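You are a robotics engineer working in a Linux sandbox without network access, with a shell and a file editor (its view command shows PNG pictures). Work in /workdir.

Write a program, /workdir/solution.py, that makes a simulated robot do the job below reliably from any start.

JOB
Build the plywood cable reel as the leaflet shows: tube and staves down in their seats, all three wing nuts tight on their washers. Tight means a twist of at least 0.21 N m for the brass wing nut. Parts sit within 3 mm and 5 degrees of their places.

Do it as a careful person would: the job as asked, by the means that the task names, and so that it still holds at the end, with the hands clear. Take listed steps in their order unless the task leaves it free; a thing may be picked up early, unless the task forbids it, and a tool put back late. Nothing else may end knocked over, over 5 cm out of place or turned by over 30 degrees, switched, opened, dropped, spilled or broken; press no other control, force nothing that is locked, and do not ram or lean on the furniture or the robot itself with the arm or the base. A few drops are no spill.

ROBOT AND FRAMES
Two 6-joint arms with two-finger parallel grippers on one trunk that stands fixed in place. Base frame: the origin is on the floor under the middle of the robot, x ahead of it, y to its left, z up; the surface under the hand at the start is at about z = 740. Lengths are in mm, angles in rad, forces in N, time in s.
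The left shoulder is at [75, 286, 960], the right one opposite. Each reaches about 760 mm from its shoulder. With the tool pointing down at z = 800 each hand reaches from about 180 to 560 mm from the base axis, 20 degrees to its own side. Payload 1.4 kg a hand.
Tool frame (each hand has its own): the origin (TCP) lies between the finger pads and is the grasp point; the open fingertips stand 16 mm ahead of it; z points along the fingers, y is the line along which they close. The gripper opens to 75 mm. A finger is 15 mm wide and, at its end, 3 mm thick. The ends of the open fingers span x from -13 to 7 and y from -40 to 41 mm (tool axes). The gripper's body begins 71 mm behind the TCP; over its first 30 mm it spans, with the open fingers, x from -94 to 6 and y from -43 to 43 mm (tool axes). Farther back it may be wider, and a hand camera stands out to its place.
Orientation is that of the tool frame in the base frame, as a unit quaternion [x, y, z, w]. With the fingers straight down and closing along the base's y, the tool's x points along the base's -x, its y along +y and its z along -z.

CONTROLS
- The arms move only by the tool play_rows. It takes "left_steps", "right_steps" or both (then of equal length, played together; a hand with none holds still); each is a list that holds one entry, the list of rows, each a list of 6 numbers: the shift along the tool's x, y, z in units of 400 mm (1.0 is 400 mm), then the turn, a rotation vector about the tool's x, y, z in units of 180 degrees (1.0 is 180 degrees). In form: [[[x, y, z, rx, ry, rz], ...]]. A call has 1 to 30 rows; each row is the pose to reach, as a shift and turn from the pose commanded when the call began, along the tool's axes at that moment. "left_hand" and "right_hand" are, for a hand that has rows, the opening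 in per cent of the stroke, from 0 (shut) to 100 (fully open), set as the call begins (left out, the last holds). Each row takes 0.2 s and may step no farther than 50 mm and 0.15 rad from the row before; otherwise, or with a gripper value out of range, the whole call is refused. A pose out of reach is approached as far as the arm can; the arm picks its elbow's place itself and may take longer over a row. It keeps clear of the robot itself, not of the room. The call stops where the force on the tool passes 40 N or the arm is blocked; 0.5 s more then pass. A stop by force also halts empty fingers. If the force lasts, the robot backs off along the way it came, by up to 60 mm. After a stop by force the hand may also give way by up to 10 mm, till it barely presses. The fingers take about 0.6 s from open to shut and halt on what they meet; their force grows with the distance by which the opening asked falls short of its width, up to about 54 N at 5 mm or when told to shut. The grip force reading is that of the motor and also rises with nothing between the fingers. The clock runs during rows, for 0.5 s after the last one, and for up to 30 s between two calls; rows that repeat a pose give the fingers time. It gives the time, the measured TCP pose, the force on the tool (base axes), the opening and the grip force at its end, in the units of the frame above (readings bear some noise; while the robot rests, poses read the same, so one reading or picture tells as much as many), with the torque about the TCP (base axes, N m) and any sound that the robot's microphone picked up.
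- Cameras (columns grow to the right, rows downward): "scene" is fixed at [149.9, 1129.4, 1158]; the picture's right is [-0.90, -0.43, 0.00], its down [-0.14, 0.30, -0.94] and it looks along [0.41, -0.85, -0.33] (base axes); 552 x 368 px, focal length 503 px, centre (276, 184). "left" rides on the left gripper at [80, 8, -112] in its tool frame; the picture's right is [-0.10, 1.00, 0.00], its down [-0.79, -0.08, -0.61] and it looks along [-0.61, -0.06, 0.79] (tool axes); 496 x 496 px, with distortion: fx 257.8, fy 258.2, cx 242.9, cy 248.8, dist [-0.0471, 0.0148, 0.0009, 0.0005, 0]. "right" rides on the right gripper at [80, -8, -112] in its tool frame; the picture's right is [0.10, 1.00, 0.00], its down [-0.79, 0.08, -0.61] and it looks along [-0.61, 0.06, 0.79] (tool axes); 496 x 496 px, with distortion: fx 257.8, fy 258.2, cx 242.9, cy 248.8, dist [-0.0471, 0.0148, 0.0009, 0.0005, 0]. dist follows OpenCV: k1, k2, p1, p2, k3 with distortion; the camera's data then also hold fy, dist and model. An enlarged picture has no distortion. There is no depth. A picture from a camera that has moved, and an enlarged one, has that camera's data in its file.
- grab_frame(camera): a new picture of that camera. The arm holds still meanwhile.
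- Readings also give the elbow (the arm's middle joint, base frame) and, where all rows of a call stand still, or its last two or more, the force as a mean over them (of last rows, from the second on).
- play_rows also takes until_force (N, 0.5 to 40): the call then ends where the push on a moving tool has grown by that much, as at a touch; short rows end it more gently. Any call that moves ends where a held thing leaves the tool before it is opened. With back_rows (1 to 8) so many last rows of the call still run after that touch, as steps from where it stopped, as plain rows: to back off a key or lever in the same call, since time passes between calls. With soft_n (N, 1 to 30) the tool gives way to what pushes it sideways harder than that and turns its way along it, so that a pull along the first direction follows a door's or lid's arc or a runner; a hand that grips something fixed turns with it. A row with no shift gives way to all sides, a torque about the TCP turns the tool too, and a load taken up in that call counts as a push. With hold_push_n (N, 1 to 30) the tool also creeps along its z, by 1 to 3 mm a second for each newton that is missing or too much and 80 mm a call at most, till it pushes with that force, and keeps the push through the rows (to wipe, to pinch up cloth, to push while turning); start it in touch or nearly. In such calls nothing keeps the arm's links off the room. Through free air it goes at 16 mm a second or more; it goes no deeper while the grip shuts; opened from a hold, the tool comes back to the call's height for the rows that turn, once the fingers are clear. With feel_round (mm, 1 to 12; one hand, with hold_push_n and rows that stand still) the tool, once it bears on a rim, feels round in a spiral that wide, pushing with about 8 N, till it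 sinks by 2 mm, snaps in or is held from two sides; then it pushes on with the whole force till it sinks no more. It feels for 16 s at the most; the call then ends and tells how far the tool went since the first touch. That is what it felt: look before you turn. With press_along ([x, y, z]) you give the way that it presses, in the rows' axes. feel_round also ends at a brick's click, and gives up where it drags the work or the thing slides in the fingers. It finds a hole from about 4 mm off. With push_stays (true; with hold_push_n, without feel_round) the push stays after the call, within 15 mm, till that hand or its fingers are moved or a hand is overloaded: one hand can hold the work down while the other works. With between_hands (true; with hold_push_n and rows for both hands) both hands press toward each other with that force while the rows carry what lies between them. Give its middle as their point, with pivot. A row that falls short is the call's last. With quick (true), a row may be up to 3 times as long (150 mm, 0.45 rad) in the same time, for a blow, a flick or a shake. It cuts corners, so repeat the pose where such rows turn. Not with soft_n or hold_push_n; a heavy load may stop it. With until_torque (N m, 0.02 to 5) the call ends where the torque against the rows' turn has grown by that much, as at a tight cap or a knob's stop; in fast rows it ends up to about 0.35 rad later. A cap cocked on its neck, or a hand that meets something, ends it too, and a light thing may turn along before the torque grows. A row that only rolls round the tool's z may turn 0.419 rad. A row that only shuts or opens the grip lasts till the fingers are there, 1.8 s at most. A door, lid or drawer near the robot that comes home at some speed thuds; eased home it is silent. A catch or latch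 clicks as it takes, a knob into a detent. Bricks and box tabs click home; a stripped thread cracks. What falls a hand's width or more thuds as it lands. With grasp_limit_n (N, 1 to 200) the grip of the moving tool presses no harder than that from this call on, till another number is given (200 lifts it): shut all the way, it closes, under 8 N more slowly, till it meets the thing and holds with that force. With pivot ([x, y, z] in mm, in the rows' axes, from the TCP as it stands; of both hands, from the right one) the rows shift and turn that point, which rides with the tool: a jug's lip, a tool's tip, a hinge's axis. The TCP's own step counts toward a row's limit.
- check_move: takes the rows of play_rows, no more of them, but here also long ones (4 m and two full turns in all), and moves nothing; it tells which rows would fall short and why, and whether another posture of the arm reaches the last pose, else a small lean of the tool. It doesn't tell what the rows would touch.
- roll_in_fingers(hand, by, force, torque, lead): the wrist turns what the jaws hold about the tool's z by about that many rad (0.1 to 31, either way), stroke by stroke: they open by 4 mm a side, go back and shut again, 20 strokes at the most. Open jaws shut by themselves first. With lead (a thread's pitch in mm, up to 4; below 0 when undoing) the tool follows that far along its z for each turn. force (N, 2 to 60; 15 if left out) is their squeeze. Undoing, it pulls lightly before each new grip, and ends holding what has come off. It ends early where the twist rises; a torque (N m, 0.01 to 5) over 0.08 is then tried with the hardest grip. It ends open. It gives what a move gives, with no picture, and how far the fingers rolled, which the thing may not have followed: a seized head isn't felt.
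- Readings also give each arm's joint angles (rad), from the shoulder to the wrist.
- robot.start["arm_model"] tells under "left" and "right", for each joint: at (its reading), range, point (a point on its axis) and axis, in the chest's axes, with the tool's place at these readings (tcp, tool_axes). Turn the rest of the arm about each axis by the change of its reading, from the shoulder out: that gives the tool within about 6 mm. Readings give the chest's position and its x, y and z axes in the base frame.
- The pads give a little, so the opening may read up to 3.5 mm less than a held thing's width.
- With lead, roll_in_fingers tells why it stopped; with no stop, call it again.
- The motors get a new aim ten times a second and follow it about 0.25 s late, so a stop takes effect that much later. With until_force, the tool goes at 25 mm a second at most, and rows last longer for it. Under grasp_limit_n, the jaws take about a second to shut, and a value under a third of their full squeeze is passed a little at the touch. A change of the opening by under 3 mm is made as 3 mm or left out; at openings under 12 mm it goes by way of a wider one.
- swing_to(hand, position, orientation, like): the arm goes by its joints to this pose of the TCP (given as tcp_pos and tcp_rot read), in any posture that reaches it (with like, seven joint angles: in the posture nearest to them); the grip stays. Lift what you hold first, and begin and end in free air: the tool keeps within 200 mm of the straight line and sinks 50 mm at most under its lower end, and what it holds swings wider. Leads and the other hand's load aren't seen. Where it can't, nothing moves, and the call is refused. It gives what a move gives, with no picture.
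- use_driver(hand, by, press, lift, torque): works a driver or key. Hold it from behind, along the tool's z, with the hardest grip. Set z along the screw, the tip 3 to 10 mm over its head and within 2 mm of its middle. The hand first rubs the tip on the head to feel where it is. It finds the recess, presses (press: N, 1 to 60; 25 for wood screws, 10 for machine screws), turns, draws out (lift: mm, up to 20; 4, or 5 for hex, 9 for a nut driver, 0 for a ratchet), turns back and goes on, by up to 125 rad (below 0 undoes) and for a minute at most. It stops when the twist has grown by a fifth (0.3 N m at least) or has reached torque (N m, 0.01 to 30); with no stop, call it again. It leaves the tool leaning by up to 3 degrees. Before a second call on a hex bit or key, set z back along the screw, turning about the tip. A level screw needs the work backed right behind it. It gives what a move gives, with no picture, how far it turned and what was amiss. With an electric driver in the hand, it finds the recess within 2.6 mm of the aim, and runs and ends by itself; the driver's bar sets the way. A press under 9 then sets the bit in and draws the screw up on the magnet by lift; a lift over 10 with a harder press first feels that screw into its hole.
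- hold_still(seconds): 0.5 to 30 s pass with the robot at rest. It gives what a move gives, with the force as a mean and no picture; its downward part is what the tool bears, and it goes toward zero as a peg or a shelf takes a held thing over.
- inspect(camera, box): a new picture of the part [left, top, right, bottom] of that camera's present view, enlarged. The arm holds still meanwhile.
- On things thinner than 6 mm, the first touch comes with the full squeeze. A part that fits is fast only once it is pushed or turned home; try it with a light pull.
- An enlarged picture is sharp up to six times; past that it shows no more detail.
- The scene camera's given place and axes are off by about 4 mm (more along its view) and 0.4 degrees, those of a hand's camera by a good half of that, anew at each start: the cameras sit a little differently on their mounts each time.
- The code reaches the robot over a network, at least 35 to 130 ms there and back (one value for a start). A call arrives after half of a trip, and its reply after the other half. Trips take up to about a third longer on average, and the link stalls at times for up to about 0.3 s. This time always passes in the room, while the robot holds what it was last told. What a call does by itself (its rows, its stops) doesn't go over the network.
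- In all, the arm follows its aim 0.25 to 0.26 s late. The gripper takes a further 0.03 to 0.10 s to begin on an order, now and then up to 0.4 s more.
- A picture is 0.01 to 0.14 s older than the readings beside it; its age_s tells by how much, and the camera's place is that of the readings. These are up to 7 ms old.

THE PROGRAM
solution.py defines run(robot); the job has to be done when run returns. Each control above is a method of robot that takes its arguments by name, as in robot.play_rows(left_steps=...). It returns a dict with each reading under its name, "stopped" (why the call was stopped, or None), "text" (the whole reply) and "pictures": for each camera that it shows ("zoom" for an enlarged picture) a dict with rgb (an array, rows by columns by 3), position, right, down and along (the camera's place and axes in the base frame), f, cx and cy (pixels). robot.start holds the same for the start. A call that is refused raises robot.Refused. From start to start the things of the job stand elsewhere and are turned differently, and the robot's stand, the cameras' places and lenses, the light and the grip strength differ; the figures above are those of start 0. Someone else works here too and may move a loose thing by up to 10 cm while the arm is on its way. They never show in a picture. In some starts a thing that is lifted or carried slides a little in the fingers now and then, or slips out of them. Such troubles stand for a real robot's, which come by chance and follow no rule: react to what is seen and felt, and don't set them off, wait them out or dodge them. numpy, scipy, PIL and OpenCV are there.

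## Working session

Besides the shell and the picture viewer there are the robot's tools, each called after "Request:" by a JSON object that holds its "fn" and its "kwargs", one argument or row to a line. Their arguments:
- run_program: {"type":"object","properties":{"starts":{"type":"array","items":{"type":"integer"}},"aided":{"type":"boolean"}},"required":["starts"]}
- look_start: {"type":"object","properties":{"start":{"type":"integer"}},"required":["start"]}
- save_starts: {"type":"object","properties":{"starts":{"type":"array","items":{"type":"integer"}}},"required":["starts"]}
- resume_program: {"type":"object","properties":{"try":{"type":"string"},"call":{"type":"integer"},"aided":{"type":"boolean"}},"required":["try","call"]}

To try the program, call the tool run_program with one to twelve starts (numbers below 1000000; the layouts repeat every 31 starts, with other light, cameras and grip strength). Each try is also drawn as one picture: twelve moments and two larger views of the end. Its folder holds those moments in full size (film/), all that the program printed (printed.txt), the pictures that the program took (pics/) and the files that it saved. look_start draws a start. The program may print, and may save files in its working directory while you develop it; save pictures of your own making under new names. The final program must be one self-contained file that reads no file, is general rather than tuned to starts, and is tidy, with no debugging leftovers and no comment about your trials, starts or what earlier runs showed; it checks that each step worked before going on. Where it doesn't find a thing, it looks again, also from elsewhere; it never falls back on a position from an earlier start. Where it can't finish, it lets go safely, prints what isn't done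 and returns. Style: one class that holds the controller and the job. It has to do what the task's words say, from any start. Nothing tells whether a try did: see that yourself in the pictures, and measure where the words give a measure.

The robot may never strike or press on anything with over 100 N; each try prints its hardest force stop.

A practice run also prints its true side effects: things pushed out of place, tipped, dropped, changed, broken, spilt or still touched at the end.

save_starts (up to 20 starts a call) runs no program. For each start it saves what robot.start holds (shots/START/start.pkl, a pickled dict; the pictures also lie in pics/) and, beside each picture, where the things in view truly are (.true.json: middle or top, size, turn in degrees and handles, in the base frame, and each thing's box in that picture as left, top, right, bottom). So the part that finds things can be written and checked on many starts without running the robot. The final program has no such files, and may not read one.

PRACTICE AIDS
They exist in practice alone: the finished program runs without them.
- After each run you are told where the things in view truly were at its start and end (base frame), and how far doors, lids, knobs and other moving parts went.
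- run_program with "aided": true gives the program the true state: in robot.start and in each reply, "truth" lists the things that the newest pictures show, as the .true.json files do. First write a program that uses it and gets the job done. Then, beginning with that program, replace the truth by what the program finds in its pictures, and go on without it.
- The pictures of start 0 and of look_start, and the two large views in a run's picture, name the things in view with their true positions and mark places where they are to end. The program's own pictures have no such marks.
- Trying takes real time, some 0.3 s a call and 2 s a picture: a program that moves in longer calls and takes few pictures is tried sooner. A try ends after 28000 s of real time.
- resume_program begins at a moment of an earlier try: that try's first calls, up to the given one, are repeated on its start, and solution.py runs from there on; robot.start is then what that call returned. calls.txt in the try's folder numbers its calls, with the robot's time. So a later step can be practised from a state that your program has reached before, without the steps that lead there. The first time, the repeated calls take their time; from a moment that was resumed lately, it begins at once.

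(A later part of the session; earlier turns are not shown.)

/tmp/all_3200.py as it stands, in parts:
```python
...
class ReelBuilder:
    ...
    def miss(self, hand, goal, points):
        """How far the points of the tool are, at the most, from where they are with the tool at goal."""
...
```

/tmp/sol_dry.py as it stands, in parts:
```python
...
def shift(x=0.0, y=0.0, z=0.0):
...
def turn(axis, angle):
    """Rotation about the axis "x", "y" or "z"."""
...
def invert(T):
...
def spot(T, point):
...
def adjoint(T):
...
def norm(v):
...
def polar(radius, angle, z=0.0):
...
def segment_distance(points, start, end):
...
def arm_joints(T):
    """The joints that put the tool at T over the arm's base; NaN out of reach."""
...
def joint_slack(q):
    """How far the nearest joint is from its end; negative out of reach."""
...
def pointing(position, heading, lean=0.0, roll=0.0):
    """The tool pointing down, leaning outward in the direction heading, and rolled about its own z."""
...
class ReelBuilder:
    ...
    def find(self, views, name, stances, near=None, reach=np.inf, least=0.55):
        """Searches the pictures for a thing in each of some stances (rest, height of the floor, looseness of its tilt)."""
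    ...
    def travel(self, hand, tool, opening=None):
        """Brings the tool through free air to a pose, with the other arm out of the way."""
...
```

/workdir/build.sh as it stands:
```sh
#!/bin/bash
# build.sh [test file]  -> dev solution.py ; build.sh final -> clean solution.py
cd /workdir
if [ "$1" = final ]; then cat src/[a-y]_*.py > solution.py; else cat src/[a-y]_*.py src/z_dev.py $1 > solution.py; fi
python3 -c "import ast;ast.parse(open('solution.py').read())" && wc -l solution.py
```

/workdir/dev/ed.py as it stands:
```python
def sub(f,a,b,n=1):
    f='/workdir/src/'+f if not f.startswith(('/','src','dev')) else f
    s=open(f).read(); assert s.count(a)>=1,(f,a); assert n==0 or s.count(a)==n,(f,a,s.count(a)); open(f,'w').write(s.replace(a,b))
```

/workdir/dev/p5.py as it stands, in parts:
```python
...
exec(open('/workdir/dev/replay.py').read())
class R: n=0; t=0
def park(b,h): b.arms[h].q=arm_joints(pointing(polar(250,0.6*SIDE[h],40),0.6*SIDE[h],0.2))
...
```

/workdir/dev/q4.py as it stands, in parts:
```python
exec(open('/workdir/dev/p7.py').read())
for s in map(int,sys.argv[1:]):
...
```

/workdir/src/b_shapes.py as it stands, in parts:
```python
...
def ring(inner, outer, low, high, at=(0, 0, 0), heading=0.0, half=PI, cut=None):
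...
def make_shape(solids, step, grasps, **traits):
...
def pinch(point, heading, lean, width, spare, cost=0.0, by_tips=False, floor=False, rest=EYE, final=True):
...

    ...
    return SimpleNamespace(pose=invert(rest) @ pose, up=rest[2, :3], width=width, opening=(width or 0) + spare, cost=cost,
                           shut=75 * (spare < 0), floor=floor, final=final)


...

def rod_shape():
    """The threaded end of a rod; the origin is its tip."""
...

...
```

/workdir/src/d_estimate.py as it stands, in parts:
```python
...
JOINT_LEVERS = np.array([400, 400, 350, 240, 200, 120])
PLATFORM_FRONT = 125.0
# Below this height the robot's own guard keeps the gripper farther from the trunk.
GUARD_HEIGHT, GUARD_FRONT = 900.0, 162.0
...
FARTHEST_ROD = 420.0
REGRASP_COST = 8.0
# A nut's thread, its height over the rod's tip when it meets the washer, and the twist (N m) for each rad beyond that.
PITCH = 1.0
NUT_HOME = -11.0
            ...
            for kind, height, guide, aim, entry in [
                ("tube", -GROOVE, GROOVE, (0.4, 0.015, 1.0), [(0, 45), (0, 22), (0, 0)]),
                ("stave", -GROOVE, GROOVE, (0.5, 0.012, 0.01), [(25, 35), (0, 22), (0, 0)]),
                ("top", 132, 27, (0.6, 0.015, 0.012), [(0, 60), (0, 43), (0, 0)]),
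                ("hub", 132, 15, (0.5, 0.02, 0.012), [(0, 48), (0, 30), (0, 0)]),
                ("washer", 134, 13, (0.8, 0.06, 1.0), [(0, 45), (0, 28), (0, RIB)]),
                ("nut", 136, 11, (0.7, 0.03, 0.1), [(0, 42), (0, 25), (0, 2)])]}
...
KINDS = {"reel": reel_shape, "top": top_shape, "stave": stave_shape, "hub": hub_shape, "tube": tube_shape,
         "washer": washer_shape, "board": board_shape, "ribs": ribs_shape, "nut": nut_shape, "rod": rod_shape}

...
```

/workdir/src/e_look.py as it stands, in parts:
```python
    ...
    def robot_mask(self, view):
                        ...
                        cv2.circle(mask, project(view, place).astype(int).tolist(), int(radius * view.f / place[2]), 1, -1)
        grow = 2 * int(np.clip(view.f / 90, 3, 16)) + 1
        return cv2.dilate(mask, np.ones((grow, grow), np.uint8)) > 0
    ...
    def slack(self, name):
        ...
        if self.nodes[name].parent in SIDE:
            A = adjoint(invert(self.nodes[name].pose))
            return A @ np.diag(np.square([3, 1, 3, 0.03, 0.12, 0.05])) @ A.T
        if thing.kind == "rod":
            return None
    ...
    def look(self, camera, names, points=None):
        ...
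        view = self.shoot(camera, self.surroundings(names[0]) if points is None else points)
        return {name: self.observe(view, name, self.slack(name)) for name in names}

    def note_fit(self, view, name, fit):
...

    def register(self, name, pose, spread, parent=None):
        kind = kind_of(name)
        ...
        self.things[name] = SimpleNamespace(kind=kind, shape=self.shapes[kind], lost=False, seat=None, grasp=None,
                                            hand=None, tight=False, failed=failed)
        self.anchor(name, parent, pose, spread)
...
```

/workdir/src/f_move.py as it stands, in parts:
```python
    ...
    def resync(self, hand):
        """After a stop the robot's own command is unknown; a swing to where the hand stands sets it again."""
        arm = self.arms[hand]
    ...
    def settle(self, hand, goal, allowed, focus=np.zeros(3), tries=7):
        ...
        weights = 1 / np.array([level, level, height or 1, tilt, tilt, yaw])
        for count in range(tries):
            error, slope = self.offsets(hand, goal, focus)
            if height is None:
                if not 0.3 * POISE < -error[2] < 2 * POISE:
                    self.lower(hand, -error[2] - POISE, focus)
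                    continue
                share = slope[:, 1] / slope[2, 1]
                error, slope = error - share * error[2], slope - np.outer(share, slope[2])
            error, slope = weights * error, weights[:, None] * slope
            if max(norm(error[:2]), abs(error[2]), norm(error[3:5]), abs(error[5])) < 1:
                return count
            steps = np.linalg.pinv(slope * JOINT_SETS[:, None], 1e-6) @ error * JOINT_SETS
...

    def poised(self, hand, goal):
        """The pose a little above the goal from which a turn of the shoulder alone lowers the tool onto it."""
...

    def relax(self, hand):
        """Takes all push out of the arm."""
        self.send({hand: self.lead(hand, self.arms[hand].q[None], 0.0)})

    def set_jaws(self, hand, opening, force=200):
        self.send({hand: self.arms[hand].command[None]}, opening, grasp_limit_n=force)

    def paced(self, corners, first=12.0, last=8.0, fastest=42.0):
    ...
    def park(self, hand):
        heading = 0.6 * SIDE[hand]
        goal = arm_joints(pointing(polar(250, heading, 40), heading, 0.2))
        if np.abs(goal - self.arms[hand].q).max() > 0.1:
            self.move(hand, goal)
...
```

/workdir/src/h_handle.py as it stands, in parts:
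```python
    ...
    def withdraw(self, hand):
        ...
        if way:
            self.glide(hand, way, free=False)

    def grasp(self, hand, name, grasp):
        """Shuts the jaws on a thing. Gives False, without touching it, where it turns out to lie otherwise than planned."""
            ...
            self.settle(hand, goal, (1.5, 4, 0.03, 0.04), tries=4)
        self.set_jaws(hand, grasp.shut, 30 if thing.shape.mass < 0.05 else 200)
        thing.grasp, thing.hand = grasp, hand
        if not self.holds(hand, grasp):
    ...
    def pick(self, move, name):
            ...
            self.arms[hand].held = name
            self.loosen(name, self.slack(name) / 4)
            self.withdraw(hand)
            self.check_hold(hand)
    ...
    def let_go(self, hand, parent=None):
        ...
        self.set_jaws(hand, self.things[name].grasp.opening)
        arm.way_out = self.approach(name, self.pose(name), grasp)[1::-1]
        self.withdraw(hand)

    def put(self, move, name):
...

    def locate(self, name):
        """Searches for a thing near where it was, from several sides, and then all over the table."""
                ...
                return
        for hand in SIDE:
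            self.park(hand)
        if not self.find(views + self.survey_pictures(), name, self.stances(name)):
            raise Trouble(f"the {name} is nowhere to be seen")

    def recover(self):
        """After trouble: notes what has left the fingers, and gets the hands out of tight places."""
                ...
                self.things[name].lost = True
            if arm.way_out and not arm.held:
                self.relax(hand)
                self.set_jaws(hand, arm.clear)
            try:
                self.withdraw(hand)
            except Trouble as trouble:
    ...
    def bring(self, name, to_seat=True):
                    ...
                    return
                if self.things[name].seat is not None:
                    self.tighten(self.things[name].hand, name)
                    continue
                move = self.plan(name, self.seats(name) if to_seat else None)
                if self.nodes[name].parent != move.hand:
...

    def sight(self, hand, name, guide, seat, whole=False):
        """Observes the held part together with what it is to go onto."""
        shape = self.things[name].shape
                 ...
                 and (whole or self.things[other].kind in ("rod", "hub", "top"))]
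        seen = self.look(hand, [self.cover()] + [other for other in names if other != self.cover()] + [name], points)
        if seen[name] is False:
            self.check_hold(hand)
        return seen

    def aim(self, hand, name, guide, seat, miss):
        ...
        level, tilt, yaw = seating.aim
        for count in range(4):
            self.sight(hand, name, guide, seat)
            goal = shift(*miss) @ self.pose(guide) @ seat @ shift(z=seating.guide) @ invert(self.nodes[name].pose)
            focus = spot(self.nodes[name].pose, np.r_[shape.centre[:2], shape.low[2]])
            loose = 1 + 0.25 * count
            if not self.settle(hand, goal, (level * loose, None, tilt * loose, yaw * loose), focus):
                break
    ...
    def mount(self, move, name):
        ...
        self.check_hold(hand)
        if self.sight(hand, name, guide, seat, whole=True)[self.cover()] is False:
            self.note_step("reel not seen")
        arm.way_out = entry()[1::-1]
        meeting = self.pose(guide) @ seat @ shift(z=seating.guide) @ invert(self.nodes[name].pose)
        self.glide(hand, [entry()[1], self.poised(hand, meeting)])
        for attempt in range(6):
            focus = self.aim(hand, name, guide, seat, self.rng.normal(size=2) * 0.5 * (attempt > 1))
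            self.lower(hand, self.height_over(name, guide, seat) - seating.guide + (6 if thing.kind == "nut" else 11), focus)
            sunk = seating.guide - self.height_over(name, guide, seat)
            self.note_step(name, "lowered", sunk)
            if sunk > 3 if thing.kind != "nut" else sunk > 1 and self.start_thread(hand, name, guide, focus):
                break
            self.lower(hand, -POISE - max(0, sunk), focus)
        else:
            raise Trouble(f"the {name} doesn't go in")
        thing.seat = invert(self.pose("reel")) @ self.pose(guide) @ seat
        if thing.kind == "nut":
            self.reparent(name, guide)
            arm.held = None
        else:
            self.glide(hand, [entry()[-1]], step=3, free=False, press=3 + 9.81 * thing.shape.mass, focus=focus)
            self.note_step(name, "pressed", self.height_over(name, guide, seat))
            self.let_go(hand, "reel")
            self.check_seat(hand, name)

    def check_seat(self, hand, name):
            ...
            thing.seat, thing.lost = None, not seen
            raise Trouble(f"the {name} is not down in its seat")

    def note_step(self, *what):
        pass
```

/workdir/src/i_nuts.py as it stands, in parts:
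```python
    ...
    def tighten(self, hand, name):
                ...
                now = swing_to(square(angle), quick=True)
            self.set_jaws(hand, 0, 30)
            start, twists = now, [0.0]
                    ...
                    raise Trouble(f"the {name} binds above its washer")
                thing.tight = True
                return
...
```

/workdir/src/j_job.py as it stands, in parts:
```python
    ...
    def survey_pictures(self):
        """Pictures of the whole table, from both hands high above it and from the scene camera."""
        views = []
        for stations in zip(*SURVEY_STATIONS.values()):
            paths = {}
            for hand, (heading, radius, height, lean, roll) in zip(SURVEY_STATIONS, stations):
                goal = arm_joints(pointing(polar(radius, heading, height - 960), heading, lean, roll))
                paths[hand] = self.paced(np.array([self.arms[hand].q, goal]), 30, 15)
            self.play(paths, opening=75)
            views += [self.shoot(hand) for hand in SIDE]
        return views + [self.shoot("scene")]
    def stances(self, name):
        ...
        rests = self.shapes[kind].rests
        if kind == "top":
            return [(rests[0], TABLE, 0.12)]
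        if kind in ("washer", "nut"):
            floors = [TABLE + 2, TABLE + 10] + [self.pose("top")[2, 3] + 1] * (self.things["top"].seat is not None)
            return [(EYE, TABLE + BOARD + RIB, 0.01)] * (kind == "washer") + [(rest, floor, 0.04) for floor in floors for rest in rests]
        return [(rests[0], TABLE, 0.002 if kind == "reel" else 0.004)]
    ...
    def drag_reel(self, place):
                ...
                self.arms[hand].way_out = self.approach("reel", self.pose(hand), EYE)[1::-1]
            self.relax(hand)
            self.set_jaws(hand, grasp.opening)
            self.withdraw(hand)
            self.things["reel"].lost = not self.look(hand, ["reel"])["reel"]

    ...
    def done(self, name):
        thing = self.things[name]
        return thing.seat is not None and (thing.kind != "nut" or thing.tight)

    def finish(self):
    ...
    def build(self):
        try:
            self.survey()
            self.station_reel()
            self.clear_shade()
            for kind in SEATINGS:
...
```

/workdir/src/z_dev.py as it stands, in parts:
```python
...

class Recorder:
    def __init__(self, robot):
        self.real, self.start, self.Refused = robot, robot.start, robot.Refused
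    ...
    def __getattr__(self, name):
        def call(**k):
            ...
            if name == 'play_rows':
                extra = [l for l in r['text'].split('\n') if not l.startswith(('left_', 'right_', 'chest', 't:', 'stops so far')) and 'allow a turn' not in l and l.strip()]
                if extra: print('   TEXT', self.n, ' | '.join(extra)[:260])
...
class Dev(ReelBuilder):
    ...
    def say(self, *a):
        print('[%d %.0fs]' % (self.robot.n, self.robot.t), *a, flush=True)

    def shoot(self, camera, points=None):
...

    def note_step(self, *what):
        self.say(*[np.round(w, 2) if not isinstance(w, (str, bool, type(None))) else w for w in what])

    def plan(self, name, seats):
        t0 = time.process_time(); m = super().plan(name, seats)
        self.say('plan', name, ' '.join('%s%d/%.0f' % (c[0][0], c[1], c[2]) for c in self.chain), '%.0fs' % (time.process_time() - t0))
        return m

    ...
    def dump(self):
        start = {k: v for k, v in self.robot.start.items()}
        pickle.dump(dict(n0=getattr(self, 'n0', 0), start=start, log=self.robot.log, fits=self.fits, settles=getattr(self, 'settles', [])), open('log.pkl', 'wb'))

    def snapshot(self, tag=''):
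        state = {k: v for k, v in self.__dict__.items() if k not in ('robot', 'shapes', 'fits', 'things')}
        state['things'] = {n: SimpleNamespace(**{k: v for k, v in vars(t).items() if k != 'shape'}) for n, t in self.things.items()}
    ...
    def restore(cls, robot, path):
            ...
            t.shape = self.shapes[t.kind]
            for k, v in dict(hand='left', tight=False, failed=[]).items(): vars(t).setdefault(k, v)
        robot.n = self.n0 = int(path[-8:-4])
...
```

```bash
cd /workdir; cat > /tmp/e2.py <<'E'
import sys; sys.path.insert(0,'/workdir/dev')
from ed import sub
# --- shapes
sub('b_shapes.py','''def rod_shape():''','''def flange_shape():
    """What shows of either flange when other parts stand on it."""
    return make_shape([ring(0, 134, -PLY, 0), *drive_holes()], 6.0, [], colour=WOOD, period=2 * PI / 3, mass=0.0, rests=[shift(z=PLY)])


def rod_shape():''')
sub('b_shapes.py','shut=75 * (spare < 0)','shut=width + 9 if spare < 0 else 0')
sub('d_estimate.py','"nut": nut_shape, "rod": rod_shape}','"nut": nut_shape, "rod": rod_shape,\n         "flange": flange_shape}')
sub('d_estimate.py','("tube", -GROOVE, GROOVE, (0.4, 0.015, 1.0)','("tube", -GROOVE, GROOVE, (0.5, 0.025, 1.0)')
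sub('d_estimate.py','(0.5, 0.012, 0.01)','(0.5, 0.025, 0.01)')
sub('d_estimate.py','(0.8, 0.06, 1.0)','(0.7, 0.1, 1.0)')
# --- looking
sub('e_look.py','grow = 2 * int(np.clip(view.f / 90, 3, 16)) + 1','grow = 2 * int(np.clip(view.f / (90 if view.camera in SIDE else 500), 3, 16)) + 1')
sub('e_look.py','''            A = adjoint(invert(self.nodes[name].pose))
            return A @ np.diag(np.square([3, 1, 3, 0.03, 0.12, 0.05])) @ A.T
''','''            return self.finger_spread(name, 3, 1, 0.04, 0.12)
''')
sub('e_look.py','''        return {name: self.observe(view, name, self.slack(name)) for name in names}
''','''        return {name: self.observe(view, name, self.slack(name) if camera in SIDE else None) for name in names}
''')
sub('e_look.py','''    def register(self, name''','''    def finger_spread(self, name, slide, across, cant, pivot):
        """The covariance of a held thing that may have moved along and across the pads, and turned between them."""
        pose, shape = self.nodes[name].pose, self.things[name].shape
        small = shape.radius < 30
        A = adjoint(invert(pose) @ shift(*spot(pose, shape.centre) * small))
        return A @ np.diag(np.square([slide, across, slide, cant, pivot * (1 + small), cant])) @ A.T

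    def register(self, name''')
sub('e_look.py','hand=None, tight=False,','hand=None, checked=False,')
# --- moving
sub('f_move.py','''        for count in range(tries):
            error, slope = self.offsets(hand, goal, focus)
            if height is None:
''','''        for count in range(tries):
            error, slope = self.offsets(hand, goal, focus)
            if norm(error[:2]) > 6 or norm(error[3:5]) > tilt + 0.05 or abs(error[5]) > yaw + 0.05:
                self.glide(hand, [goal if height else self.poised(hand, goal)], step=4)
                continue
            if height is None:
''')
sub('f_move.py','''            error, slope = weights * error, weights[:, None] * slope
''','''            error, slope = weights * error, weights[:, None] * slope
            self.note_settle(hand, count, error)
''')
sub('f_move.py','''    def poised(self''','''    def note_settle(self, *what):
        pass

    def poised(self''')
sub('f_move.py','''    def relax(self, hand):
        """Takes all push out of the arm."""
        self.send({hand: self.lead(hand, self.arms[hand].q[None], 0.0)})

    def set_jaws(self, hand, opening, force=200):
        self.send({hand: self.arms[hand].command[None]}, opening, grasp_limit_n=force)
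''','''    def release(self, hand, opening):
        """Frees the jaws while the push is taken out of the arm, so that the hand neither dips nor lifts what it held."""
        arm = self.arms[hand]
        self.send({hand: self.lead(hand, arm.q[None], arm.way / 2)}, opening, grasp_limit_n=FULL_GRIP)

    def set_jaws(self, hand, opening, force=FULL_GRIP):
        self.send({hand: self.arms[hand].command[None]}, opening, grasp_limit_n=force)
''')
sub('d_estimate.py','REGRASP_COST = 8.0\n','REGRASP_COST = 8.0\nFULL_GRIP, NUT_GRIP = 200, 30\n')
sub('f_move.py','''        heading = 0.6 * SIDE[hand]
        goal = arm_joints(pointing(polar(250, heading, 40), heading, 0.2))
''','''        """Takes an arm aside, to where it least hides the reel from the scene camera."""
        goals = arm_joints(np.array([pointing(polar(250, heading, 40), heading, 0.2) for heading in SIDE[hand] * PARK_HEADINGS]))
        balls = self.arm_balls(hand, goals, 40)
        aside = segment_distance(balls[..., :3], self.pose("scene camera")[:3, 3], self.centre("reel") + 70 * UP) - balls[..., 3]
        goal = goals[np.minimum(aside.min(1) // 25, 3).argmax()]
''')
sub('d_estimate.py','PLATFORM_FRONT = 125.0\n','PARK_HEADINGS = np.array([0.6, 0.9, 0.3, 1.15])\nPLATFORM_FRONT = 125.0\n')
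# --- handling
sub('h_handle.py','''        if way:
            self.glide(hand, way, free=False)
''','''        if way and joint_slack(self.solve(hand, np.array(way))).min() > -0.02:
            self.glide(hand, way, free=False)
        elif way:
            self.lower(hand, min(-5, (self.pose(hand) - way[-1])[2, 3]))
''')
sub('h_handle.py','''        self.set_jaws(hand, grasp.shut, 30 if thing.shape.mass < 0.05 else 200)
''','''        if thing.kind != "top" and self.look(hand, [name])[name] is False and grasp.width is not None:
            print(f"the {name} can't be made out between the jaws")
        self.set_jaws(hand, grasp.shut, NUT_GRIP if thing.kind == "nut" else FULL_GRIP)
''')
sub('h_handle.py','''            self.loosen(name, self.slack(name) / 4)
''','''            self.loosen(name, self.finger_spread(name, 1.5 if thing.kind == "top" else 0.5, 1.2, 0.025, 0.04))
''')
sub('h_handle.py','''        self.relax(hand)
        self.set_jaws(hand, self.things[name].grasp.opening)
        arm.way_out = self.approach(name, self.pose(name), grasp)[1::-1]
''','''        arm.way_out = self.approach(name, self.pose(name), grasp)[1::-1]
        self.release(hand, self.things[name].grasp.opening)
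''')
sub('h_handle.py','''            if arm.way_out and not arm.held:
                self.relax(hand)
                self.set_jaws(hand, arm.clear)
            try:
''','''            try:
                if arm.way_out and not arm.held:
                    self.release(hand, arm.clear)
''')
sub('h_handle.py','''    def recover(self):''','''    def locate_reel(self):
        """Searches for the reel by the flange that shows, and keeps all that is mounted on it in place."""
        cover, before = self.cover(), self.pose("reel")
        over = invert(before) @ self.pose(cover)
        riders = [self.things[name] for name in self.others(None) if self.rides(name, "reel")]
        self.register("flange", self.pose(cover), np.ones(6))
        try:
            for thing in riders:
                thing.lost = True
            self.locate("flange")
            poses = self.pose("flange") @ turn("z", THIRDS) @ invert(over)
        finally:
            del self.things["flange"]
            for thing in riders:
                thing.lost = False
        pose = standing(self.shapes["reel"], poses[(poses[:, :2, 0] @ before[:2, 0]).argmax()], shift(z=PLY), TABLE)
        self.anchor("reel", None, pose, self.room_spread("reel", pose, 2, 0.5, 0.002, 0.02))

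    def rides(self, name, carrier):
        return name == carrier or name in self.nodes and self.rides(self.nodes[name].parent, carrier)

    def recover(self):''')
sub('h_handle.py','''                if self.things[name].seat is not None:
                    self.tighten(self.things[name].hand, name)
                    continue
''','''                if self.things[name].seat is not None:
                    (self.tighten if kind_of(name) == "nut" else self.check_seat)(self.things[name].hand, name)
                    continue
''')
sub('h_handle.py','''        seen = self.look(hand, [self.cover()] + [other for other in names if other != self.cover()] + [name], points)
        if seen[name] is False:
            self.check_hold(hand)
        return seen
''','''        names = [self.cover()] + [other for other in names if other != self.cover()] + [name]
        seen = self.look(hand, names, points)
        if seen[name] is False:
            self.check_hold(hand)
        if aside and seen[self.cover()] is not False:
            self.look("scene", names, points)
        return seen
''')
sub('h_handle.py','def sight(self, hand, name, guide, seat, whole=False):\n        """Observes the held part together with what it is to go onto."""',
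 'def sight(self, hand, name, guide, seat, whole=False, aside=False):\n        """Observes the held part together with what it is to go onto; aside, from the scene camera too."""')
sub('h_handle.py','''        for count in range(4):
            self.sight(hand, name, guide, seat)
''','''        for count in range(3):
            self.sight(hand, name, guide, seat, aside=count < 2)
''')
sub('h_handle.py','''            goal = shift(*miss) @ self.pose(guide) @ seat @ shift(z=seating.guide) @ invert(self.nodes[name].pose)
''','''            goal = self.pose(guide) @ seat @ shift(*miss[:2], seating.guide) @ turn("z", miss[2]) @ invert(self.nodes[name].pose)
''')
sub('h_handle.py','(level * loose, None, tilt * loose, yaw * loose), focus):','(level * loose, None, tilt * loose, yaw * loose), focus, 5):')
sub('h_handle.py','''        if self.sight(hand, name, guide, seat, whole=True)[self.cover()] is False:
            self.note_step("reel not seen")
''','''        if self.sight(hand, name, guide, seat, whole=True)[self.cover()] is False:
            self.locate_reel()
            raise Trouble("the reel was not where it had been")
''')
sub('h_handle.py','''        for attempt in range(6):
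            focus = self.aim(hand, name, guide, seat, self.rng.normal(size=2) * 0.5 * (attempt > 1))
''','''        for attempt in range(8):
            focus = self.aim(hand, name, guide, seat, self.rng.normal(size=3) * [0.7, 0.7, 0.008] * (attempt > 1))
''')
sub('h_handle.py','''            self.note_step(name, "lowered", sunk)
            if sunk > 3 if thing.kind != "nut" else sunk > 1 and self.start_thread(hand, name, guide, focus):
                break
            self.lower(hand, -POISE - max(0, sunk), focus)
''','''            if sunk < 4.5 and thing.kind != "nut":
                self.loosen(name, self.finger_spread(name, 0.3, 0.1, 0.01, 0.02))
                self.sight(hand, name, guide, seat, aside=True)
                self.note_step(name, "touched", sunk)
                sunk = seating.guide - self.height_over(name, guide, seat)
            self.note_step(name, "lowered", sunk)
            if sunk > 2.5 if thing.kind != "nut" else sunk > 1 and self.start_thread(hand, name, guide, focus):
                break
            self.lower(hand, -POISE - max(0, sunk), focus)
''')
sub('h_handle.py','''        thing.seat = invert(self.pose("reel")) @ self.pose(guide) @ seat
        if thing.kind == "nut":
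            self.reparent(name, guide)
            arm.held = None
        else:
            self.glide(hand, [entry()[-1]], step=3, free=False, press=3 + 9.81 * thing.shape.mass, focus=focus)
            self.note_step(name, "pressed", self.height_over(name, guide, seat))
            self.let_go(hand, "reel")
            self.check_seat(hand, name)
''','''        if thing.kind != "nut":
            self.glide(hand, [entry()[-1]], step=3, free=False, press=3 + 9.81 * thing.shape.mass, focus=focus)
            self.note_step(name, "pressed", self.height_over(name, guide, seat))
        thing.seat = invert(self.pose("reel")) @ self.pose(guide) @ seat
        if thing.kind == "nut":
            self.reparent(name, guide)
            arm.held = None
        else:
            self.let_go(hand, "reel")
''')
sub('h_handle.py','''            raise Trouble(f"the {name} is not down in its seat")
''','''            raise Trouble(f"the {name} is not down in its seat")
        thing.checked = True
''')
sub('i_nuts.py','''                self.relax(hand)
                self.set_jaws(hand, WING_CLEARANCE)
''','''                self.release(hand, WING_CLEARANCE)
''')
sub('i_nuts.py','thing.tight = True','thing.checked = True')
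sub('i_nuts.py','self.set_jaws(hand, 0, 30)','self.set_jaws(hand, 0, NUT_GRIP)')
sub('j_job.py','''        thing = self.things[name]
        return thing.seat is not None and (thing.kind != "nut" or thing.tight)
''','''        return self.things[name].checked
''')
sub('j_job.py','''            self.relax(hand)
            self.set_jaws(hand, grasp.opening)
''','''            self.release(hand, grasp.opening)
''')
sub('j_job.py','''        if kind == "top":
            return [(rests[0], TABLE, 0.12)]
''','''        if kind == "top":
            return [(rests[0], TABLE, 0.12)]
        if kind == "flange":
            return [(rests[0], self.pose(self.cover())[2, 3] - PLY, 0.004)]
''')
sub('j_job.py','''        try:
            self.survey()
''','''        try:
            for hand in SIDE:
                self.resync(hand)
            self.survey()
''')
sub('f_move.py','"""After a stop the robot\'s own command is unknown; a swing to where the hand stands sets it again."""','"""At the start and after a stop the robot\'s own command is unknown; a swing to where the hand stands sets it."""')
sub('z_dev.py',"dict(hand='left', tight=False, failed=[])","dict(hand='left', checked=t.seat is not None, failed=[])")
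sub('z_dev.py','''    def note_step(self, *what):
        self.say(''','''    def note_settle(self, hand, count, error):
        self.errors = getattr(self, 'errors', []) + [(self.robot.n, count, error.copy())]

    def read(self, reply):
        super().read(reply)
        self.robot.log[-1][2]['state'] = {h: (a.command.copy(), a.q.copy(), a.way.copy(), self.load(h)) for h, a in self.arms.items()}

    def note_step(self, *what):
        self.say(''')
sub('z_dev.py',"settles=getattr(self, 'settles', []))","settles=getattr(self, 'settles', []), errors=getattr(self, 'errors', []))")
sub('z_dev.py',"if k not in ('robot', 'shapes', 'fits', 'things')","if k not in ('robot', 'shapes', 'fits', 'things', 'errors')")
E
python3 /tmp/e2.py; grep -n "relax\|\.tight" src/*.py; cat > dev/t_half.py <<'E'
def run(robot):
    b = Dev(Recorder(robot))
    del SEATINGS['nut'].height
    SEATINGS['nut'].height = 136
    step = b.do_step
    b.do_step = lambda kind: kind != 'nut' and step(kind)
    try:
        b.build()
    except Exception:
        traceback.print_exc(limit=-4)
    finally:
        b.dump()
E
sed -i "/SEATINGS\['nut'\]/d" dev/t_half.py; ./build.sh dev/t_half.py
```

```text
src/h_handle.py:163:                    (self.tighten if kind_of(name) == "nut" else self.check_seat)(self.things[name].hand, name)
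2415 solution.py
```

```bash
cd /workdir; cat > /tmp/e3.py <<'E'
import sys; sys.path.insert(0,'/workdir/dev')
from ed import sub
s=open('/workdir/src/h_handle.py').read()
a=s.index('    def locate(self, name):'); b=s.index('    def rides(self')
s=s[:a]+'''    def search(self, near):
        """Pictures a place from more and more sides, and then the whole table. Yields the pictures and how far they reach."""
        offsets = {hand: near[:2] - self.nodes[hand + " base"].pose[:2, 3] for hand in SIDE if not self.arms[hand].held}
        hands = sorted(offsets, key=lambda hand: norm(offsets[hand]))
        views = [self.shoot(hand) for hand in SIDE if hand not in hands]
        for hand, side in [(hands[0], 0.2), (hands[0], -0.2), (hands[-1], 0.0)]:
            distance, heading = norm(offsets[hand]), np.arctan2(offsets[hand][1], offsets[hand][0]) + side
            radius = np.clip(distance - 110, 240, 440)
            tool = pointing(polar(radius, heading, 25), heading, (radius - 240) / 450, 2 * side)
            self.travel(hand, self.nodes[hand + " base"].pose @ tool, 75)
            views.append(self.shoot(hand))
            if side <= 0:
                yield views, 140
        for hand in SIDE:
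            self.park(hand)
        yield views + self.survey_pictures(), np.inf

    def locate(self, name, hidden=()):
        """Searches for a thing that is not where it was. Some other things may be left out of account."""
        near = self.centre(name)
        self.things[name].lost = True
        for views, reach in self.search(near):
            for other in hidden:
                self.things[other].lost = True
            found = self.find(views, name, self.stances(name), near[:2], reach, 0.65 if reach < np.inf else 0.55)
            for other in hidden:
                self.things[other].lost = False
            if found:
                return
        raise Trouble(f"the {name} is nowhere to be seen")

    def locate_reel(self):
        """Searches for the reel by the flange that shows, and keeps all that is mounted on it in place."""
        before, cover = self.pose("reel"), self.pose(self.cover())
        self.register("flange", cover, np.ones(6))
        self.locate("flange", [name for name in self.others(None) if self.rides(name, "reel")])
        poses = self.pose("flange") @ turn("z", THIRDS) @ invert(cover) @ before
        del self.things["flange"]
        pose = standing(self.shapes["reel"], poses[(poses[:, :2, 0] @ before[:2, 0]).argmax()], shift(z=PLY), TABLE)
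        self.anchor("reel", None, pose, self.room_spread("reel", pose, 2, 0.5, 0.002, 0.02))

'''+s[b:]
open('/workdir/src/h_handle.py','w').write(s)
sub('j_job.py','''        """Pictures of the whole table, from both hands high above it and from the scene camera."""
        views = []
        for stations in zip(*SURVEY_STATIONS.values()):
            paths = {}
            for hand, (heading, radius, height, lean, roll) in zip(SURVEY_STATIONS, stations):
''','''        """Pictures of the whole table, from the empty hands high above it and from the scene camera."""
        views, hands = [], [hand for hand in SIDE if not self.arms[hand].held]
        for stations in zip(*(SURVEY_STATIONS[hand] for hand in hands)):
            paths = {}
            for hand, (heading, radius, height, lean, roll) in zip(hands, stations):
''')
sub('j_job.py','views += [self.shoot(hand) for hand in SIDE]','views += [self.shoot(hand) for hand in hands]')
sub('z_dev.py','''        self.say('plan', name, ' '.join('%s%d/%.0f' % (c[0][0], c[1], c[2]) for c in self.chain), '%.0fs' % (time.process_time() - t0))
''','''        self.say('plan', name, ' '.join('%s%d/%.0f' % (c[0][0], c[1], c[2]) for c in self.chain))
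''')
sub('z_dev.py','''        print('[%d %.0fs]' % (self.robot.n, self.robot.t), *a, flush=True)
''','''        open('steps.txt', 'a').write(' '.join(map(str, ['[%d %.0fs]' % (self.robot.n, self.robot.t), *a])) + '\\n')

    def recover(self):
        self.say('RECOVER'); super().recover()
''')
sub('z_dev.py','''class Recorder:
''','''_print = print
def print(*a, **k):
    open('steps.txt', 'a').write('!! ' + ' '.join(map(str, a)) + '\\n')
    print.count = getattr(print, 'count', 0) + 1
    if print.count < 8 or str(a[0]).startswith(('not done', 'the reel is')): _print(' '.join(map(str, a))[:100])


class Recorder:
''')
sub('z_dev.py',"and 'allow a turn' not in l and l.strip()]","and 'allow a turn' not in l and l.strip() and l != r.get('stopped')]")
E
python3 /tmp/e3.py; ./build.sh dev/t_half.py; sed -i 's/^class R: n=0; t=0/class R: n=0; t=0\nprint=_print/' dev/p5.py
```

```text
2429 solution.py
```

Request:
{"fn": "run_program", "kwargs": {
  "starts": [1,7,13,20],
  "aided": true
}}

```text
start 1: the program ran to its end; ended at 17 s after 21 calls; force stops 0; side effects: none; picture: runs/029_start1/film.png
truly, at the start (base frame, mm): bottom flange with tie rods middle [487.0, 203.0, 820.0], turned 90.0 degrees; arbor tube middle [599.0, 383.0, 808.0], turned 141.0 degrees; drum stave middle [318.0, -300.0, 803.0], turned -173.0 degrees; drum stave middle [447.0, -316.0, 803.0], turned 30.0 degrees; drum stave middle [548.0, -256.0, 803.0], turned -1.0 degrees; top flange middle [392.0, 563.0, 763.0], turned -172.0 degrees; hub plate middle [603.0, -90.0, 748.0], turned -92.0 degrees; wide washer middle [412.0, -4.0, 757.0], turned -101.0 degrees; wide washer middle [403.0, -47.0, 757.0], turned -101.0 degrees; wide washer middle [394.0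, -90.0, 757.0], turned -101.0 degrees; brass wing nut middle [494.0, -93.0, 745.0], turned 113.0 degrees; brass wing nut middle [358.0, -167.0, 745.0], turned 96.0 degrees; brass wing nut middle [333.0, 132.0, 745.0], turned 81.0 degrees; hardware board middle [369.0, -40.0, 748.0], turned -101.0 degrees
truly, at the end (base frame, mm): bottom flange with tie rods middle [487.0, 203.0, 820.0], turned 90.0 degrees; arbor tube middle [599.0, 383.0, 808.0], turned 141.0 degrees; drum stave middle [318.0, -300.0, 803.0], turned -173.0 degrees; drum stave middle [447.0, -316.0, 803.0], turned 30.0 degrees; drum stave middle [548.0, -256.0, 803.0], turned -1.0 degrees; top flange middle [392.0, 563.0, 763.0], turned -172.0 degrees; hub plate middle [603.0, -90.0, 748.0], turned -92.0 degrees; wide washer middle [412.0, -4.0, 757.0], turned -101.0 degrees; wide washer middle [403.0, -47.0, 757.0], turned -101.0 degrees; wide washer middle [394.0, -90.0, 757.0], turned -101.0 degrees; brass wing nut middle [494.0, -93.0, 745.0], turned 113.0 degrees; brass wing nut middle [358.0, -167.0, 745.0], turned 96.0 degrees; brass wing nut middle [333.0, 132.0, 745.0], turned 81.0 degrees; hardware board middle [369.0, -40.0, 748.0], turned -101.0 degrees; flange rest middle [433.0, 482.0, 752.0], turned -68.0 degrees
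Traceback (most recent call last):
  File "solution.py", line 2425, in run
    b.build()
    ~~~~~~~^^
  File "solution.py", line 2287, in build
    self.survey()
    ~~~~~~~~~~~^^
  File "solution.py", line 2391, in survey
    super().survey(); self.snapshot(); self.say('survey', ' '.join('%s:%.2f' % f for f in self.finds if f[1] < 0.7))
                      ~~~~~~~~~~~~~^^
  File "solution.py", line 2404, in snapshot
    pickle.dump(state, open('snap_%04d.pkl' % self.robot.n, 'wb'))
    ~~~~~~~~~~~^^^^^^^^^^^^^^^^^^^^^^^^^^^^^^^^^^^^^^^^^^^^^^^^^^^
AttributeError: Can't get local object 'run.<locals>.<lambda>'

start 7: the program ran to its end; ended at 17 s after 21 calls; force stops 0; side effects: none; picture: runs/029_start7/film.png
truly, at the start (base frame, mm): bottom flange with tie rods middle [491.0, 184.0, 820.0], turned -92.0 degrees; arbor tube middle [699.0, 236.0, 808.0], turned -97.0 degrees; drum stave middle [333.0, -247.0, 803.0], turned 111.0 degrees; drum stave middle [470.0, -277.0, 803.0], turned -13.0 degrees; drum stave middle [592.0, -280.0, 803.0], turned -20.0 degrees; top flange middle [437.0, 558.0, 767.0], turned -32.0 degrees; hub plate middle [616.0, -98.0, 748.0], turned 33.0 degrees; wide washer middle [404.0, -23.0, 757.0], turned -81.0 degrees; wide washer middle [411.0, -67.0, 757.0], turned -81.0 degrees; wide washer middle [417.0, -110.0, 757.0], turned -81.0 degrees; brass wing nut middle [313.0, 192.0, 745.0], turned -100.0 degrees; brass wing nut middle [259.0, -135.0, 745.0], turned -36.0 degrees; brass wing nut middle [298.0, 128.0, 745.0], turned 178.0 degrees; hardware board middle [376.0, -72.0, 748.0], turned -81.0 degrees; flange rest middle [407.0, 492.0, 752.0], turned -96.0 degrees
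truly, at the end (base frame, mm): bottom flange with tie rods middle [491.0, 184.0, 820.0], turned -92.0 degrees; arbor tube middle [699.0, 236.0, 808.0], turned -97.0 degrees; drum stave middle [333.0, -247.0, 803.0], turned 111.0 degrees; drum stave middle [470.0, -277.0, 803.0], turned -13.0 degrees; drum stave middle [592.0, -280.0, 803.0], turned -20.0 degrees; top flange middle [437.0, 558.0, 767.0], turned -32.0 degrees; hub plate middle [616.0, -98.0, 748.0], turned 33.0 degrees; wide washer middle [404.0, -23.0, 757.0], turned -81.0 degrees; wide washer middle [411.0, -67.0, 757.0], turned -81.0 degrees; wide washer middle [417.0, -110.0, 757.0], turned -81.0 degrees; brass wing nut middle [313.0, 192.0, 745.0], turned -100.0 degrees; brass wing nut middle [259.0, -135.0, 745.0], turned -36.0 degrees; brass wing nut middle [298.0, 128.0, 745.0], turned 178.0 degrees; hardware board middle [376.0, -72.0, 748.0], turned -81.0 degrees; flange rest middle [407.0, 492.0, 752.0], turned -96.0 degrees
Traceback (most recent call last):
  File "solution.py", line 2425, in run
    b.build()
    ~~~~~~~^^
  File "solution.py", line 2287, in build
    self.survey()
    ~~~~~~~~~~~^^
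  File "solution.py", line 2391, in survey
    super().survey(); self.snapshot(); self.say('survey', ' '.join('%s:%.2f' % f for f in self.finds if f[1] < 0.7))
                      ~~~~~~~~~~~~~^^
  File "solution.py", line 2404, in snapshot
    pickle.dump(state, open('snap_%04d.pkl' % self.robot.n, 'wb'))
    ~~~~~~~~~~~^^^^^^^^^^^^^^^^^^^^^^^^^^^^^^^^^^^^^^^^^^^^^^^^^^^
AttributeError: Can't get local object 'run.<locals>.<lambda>'

start 13: the program ran to its end; ended at 17 s after 21 calls; force stops 0; side effects: none; picture: runs/029_start13/film.png
truly, at the start (base frame, mm): bottom flange with tie rods middle [491.0, 210.0, 820.0], turned 86.0 degrees; arbor tube middle [643.0, 414.0, 808.0], turned -153.0 degrees; drum stave middle [249.0, -194.0, 803.0], turned -13.0 degrees; drum stave middle [435.0, -190.0, 803.0], turned 59.0 degrees; drum stave middle [582.0, -193.0, 803.0], turned 60.0 degrees; top flange middle [383.0, 517.0, 768.0], turned -96.0 degrees; hub plate middle [572.0, -22.0, 748.0], turned -91.0 degrees; wide washer middle [360.0, 11.0, 757.0], turned -87.0 degrees; wide washer middle [362.0, -33.0, 757.0], turned -87.0 degrees; wide washer middle [365.0, -77.0, 757.0], turned -87.0 degrees; brass wing nut middle [295.0, 99.0, 745.0], turned 161.0 degrees; brass wing nut middle [321.0, -260.0, 745.0], turned -31.0 degrees; brass wing nut middle [264.0, 211.0, 745.0], turned -105.0 degrees; hardware board middle [328.0, -35.0, 748.0], turned -87.0 degrees
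truly, at the end (base frame, mm): bottom flange with tie rods middle [491.0, 210.0, 820.0], turned 86.0 degrees; arbor tube middle [643.0, 414.0, 808.0], turned -153.0 degrees; drum stave middle [249.0, -194.0, 803.0], turned -13.0 degrees; drum stave middle [435.0, -190.0, 803.0], turned 59.0 degrees; drum stave middle [582.0, -193.0, 803.0], turned 60.0 degrees; top flange middle [383.0, 517.0, 768.0], turned -96.0 degrees; hub plate middle [572.0, -22.0, 748.0], turned -91.0 degrees; wide washer middle [360.0, 11.0, 757.0], turned -87.0 degrees; wide washer middle [362.0, -33.0, 757.0], turned -87.0 degrees; wide washer middle [365.0, -77.0, 757.0], turned -87.0 degrees; brass wing nut middle [295.0, 99.0, 745.0], turned 161.0 degrees; brass wing nut middle [321.0, -260.0, 745.0], turned -31.0 degrees; brass wing nut middle [264.0, 211.0, 745.0], turned -105.0 degrees; hardware board middle [328.0, -35.0, 748.0], turned -87.0 degrees; flange rest middle [383.0, 517.0, 752.0], turned -96.0 degrees
Traceback (most recent call last):
  File "solution.py", line 2425, in run
    b.build()
    ~~~~~~~^^
  File "solution.py", line 2287, in build
    self.survey()
    ~~~~~~~~~~~^^
  File "solution.py", line 2391, in survey
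    super().survey(); self.snapshot(); self.say('survey', ' '.join('%s:%.2f' % f for f in self.finds if f[1] < 0.7))
                      ~~~~~~~~~~~~~^^
  File "solution.py", line 2404, in snapshot
    pickle.dump(state, open('snap_%04d.pkl' % self.robot.n, 'wb'))
    ~~~~~~~~~~~^^^^^^^^^^^^^^^^^^^^^^^^^^^^^^^^^^^^^^^^^^^^^^^^^^^
AttributeError: Can't get local object 'run.<locals>.<lambda>'

start 20: the program ran to its end; ended at 18 s after 21 calls; force stops 0; side effects: none; picture: runs/029_start20/film.png
truly, at the start (base frame, mm): bottom flange with tie rods middle [460.0, 209.0, 820.0], turned 2.0 degrees; arbor tube middle [649.0, 292.0, 808.0], turned -135.0 degrees; drum stave middle [339.0, -207.0, 803.0], turned 21.0 degrees; drum stave middle [512.0, -305.0, 803.0], turned 9.0 degrees; drum stave middle [649.0, -257.0, 803.0], turned 5.0 degrees; top flange middle [486.0, 539.0, 768.0], turned -82.0 degrees; hub plate middle [585.0, -16.0, 748.0], turned 82.0 degrees; wide washer middle [383.0, 6.0, 757.0], turned -82.0 degrees; wide washer middle [389.0, -38.0, 757.0], turned -82.0 degrees; wide washer middle [395.0, -81.0, 757.0], turned -82.0 degrees; brass wing nut middle [501.0, -150.0, 745.0], turned 13.0 degrees; brass wing nut middle [478.0, -89.0, 745.0], turned -153.0 degrees; brass wing nut middle [434.0, -166.0, 745.0], turned 153.0 degrees; hardware board middle [354.0, -42.0, 748.0], turned -82.0 degrees
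truly, at the end (base frame, mm): bottom flange with tie rods middle [460.0, 209.0, 820.0], turned 2.0 degrees; arbor tube middle [649.0, 292.0, 808.0], turned -135.0 degrees; drum stave middle [339.0, -207.0, 803.0], turned 21.0 degrees; drum stave middle [512.0, -305.0, 803.0], turned 9.0 degrees; drum stave middle [649.0, -257.0, 803.0], turned 5.0 degrees; top flange middle [486.0, 539.0, 768.0], turned -82.0 degrees; hub plate middle [585.0, -16.0, 748.0], turned 82.0 degrees; wide washer middle [383.0, 6.0, 757.0], turned -82.0 degrees; wide washer middle [389.0, -38.0, 757.0], turned -82.0 degrees; wide washer middle [395.0, -81.0, 757.0], turned -82.0 degrees; brass wing nut middle [501.0, -150.0, 745.0], turned 13.0 degrees; brass wing nut middle [478.0, -89.0, 745.0], turned -153.0 degrees; brass wing nut middle [434.0, -166.0, 745.0], turned 153.0 degrees; hardware board middle [354.0, -42.0, 748.0], turned -82.0 degrees; flange rest middle [486.0, 539.0, 752.0], turned -82.0 degrees
Traceback (most recent call last):
  File "solution.py", line 2425, in run
    b.build()
    ~~~~~~~^^
  File "solution.py", line 2287, in build
    self.survey()
    ~~~~~~~~~~~^^
  File "solution.py", line 2391, in survey
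    super().survey(); self.snapshot(); self.say('survey', ' '.join('%s:%.2f' % f for f in self.finds if f[1] < 0.7))
                      ~~~~~~~~~~~~~^^
  File "solution.py", line 2404, in snapshot
    pickle.dump(state, open('snap_%04d.pkl' % self.robot.n, 'wb'))
    ~~~~~~~~~~~^^^^^^^^^^^^^^^^^^^^^^^^^^^^^^^^^^^^^^^^^^^^^^^^^^^
AttributeError: Can't get local object 'run.<locals>.<lambda>'
```

```bash
cd /workdir; cat > dev/t_half.py <<'E'
class Half(Dev):
    def do_step(self, kind):
        if kind != 'nut':
            super().do_step(kind)


def run(robot):
    b = Half(Recorder(robot))
    try:
        b.build()
    except Exception:
        traceback.print_exc(limit=-2)
    finally:
        b.dump()
E
./build.sh dev/t_half.py; python3 -m pyflakes solution.py 2>&1 | head; rm -rf runs/029_*
```

```text
2433 solution.py
python3.13: No module named pyflakes
```

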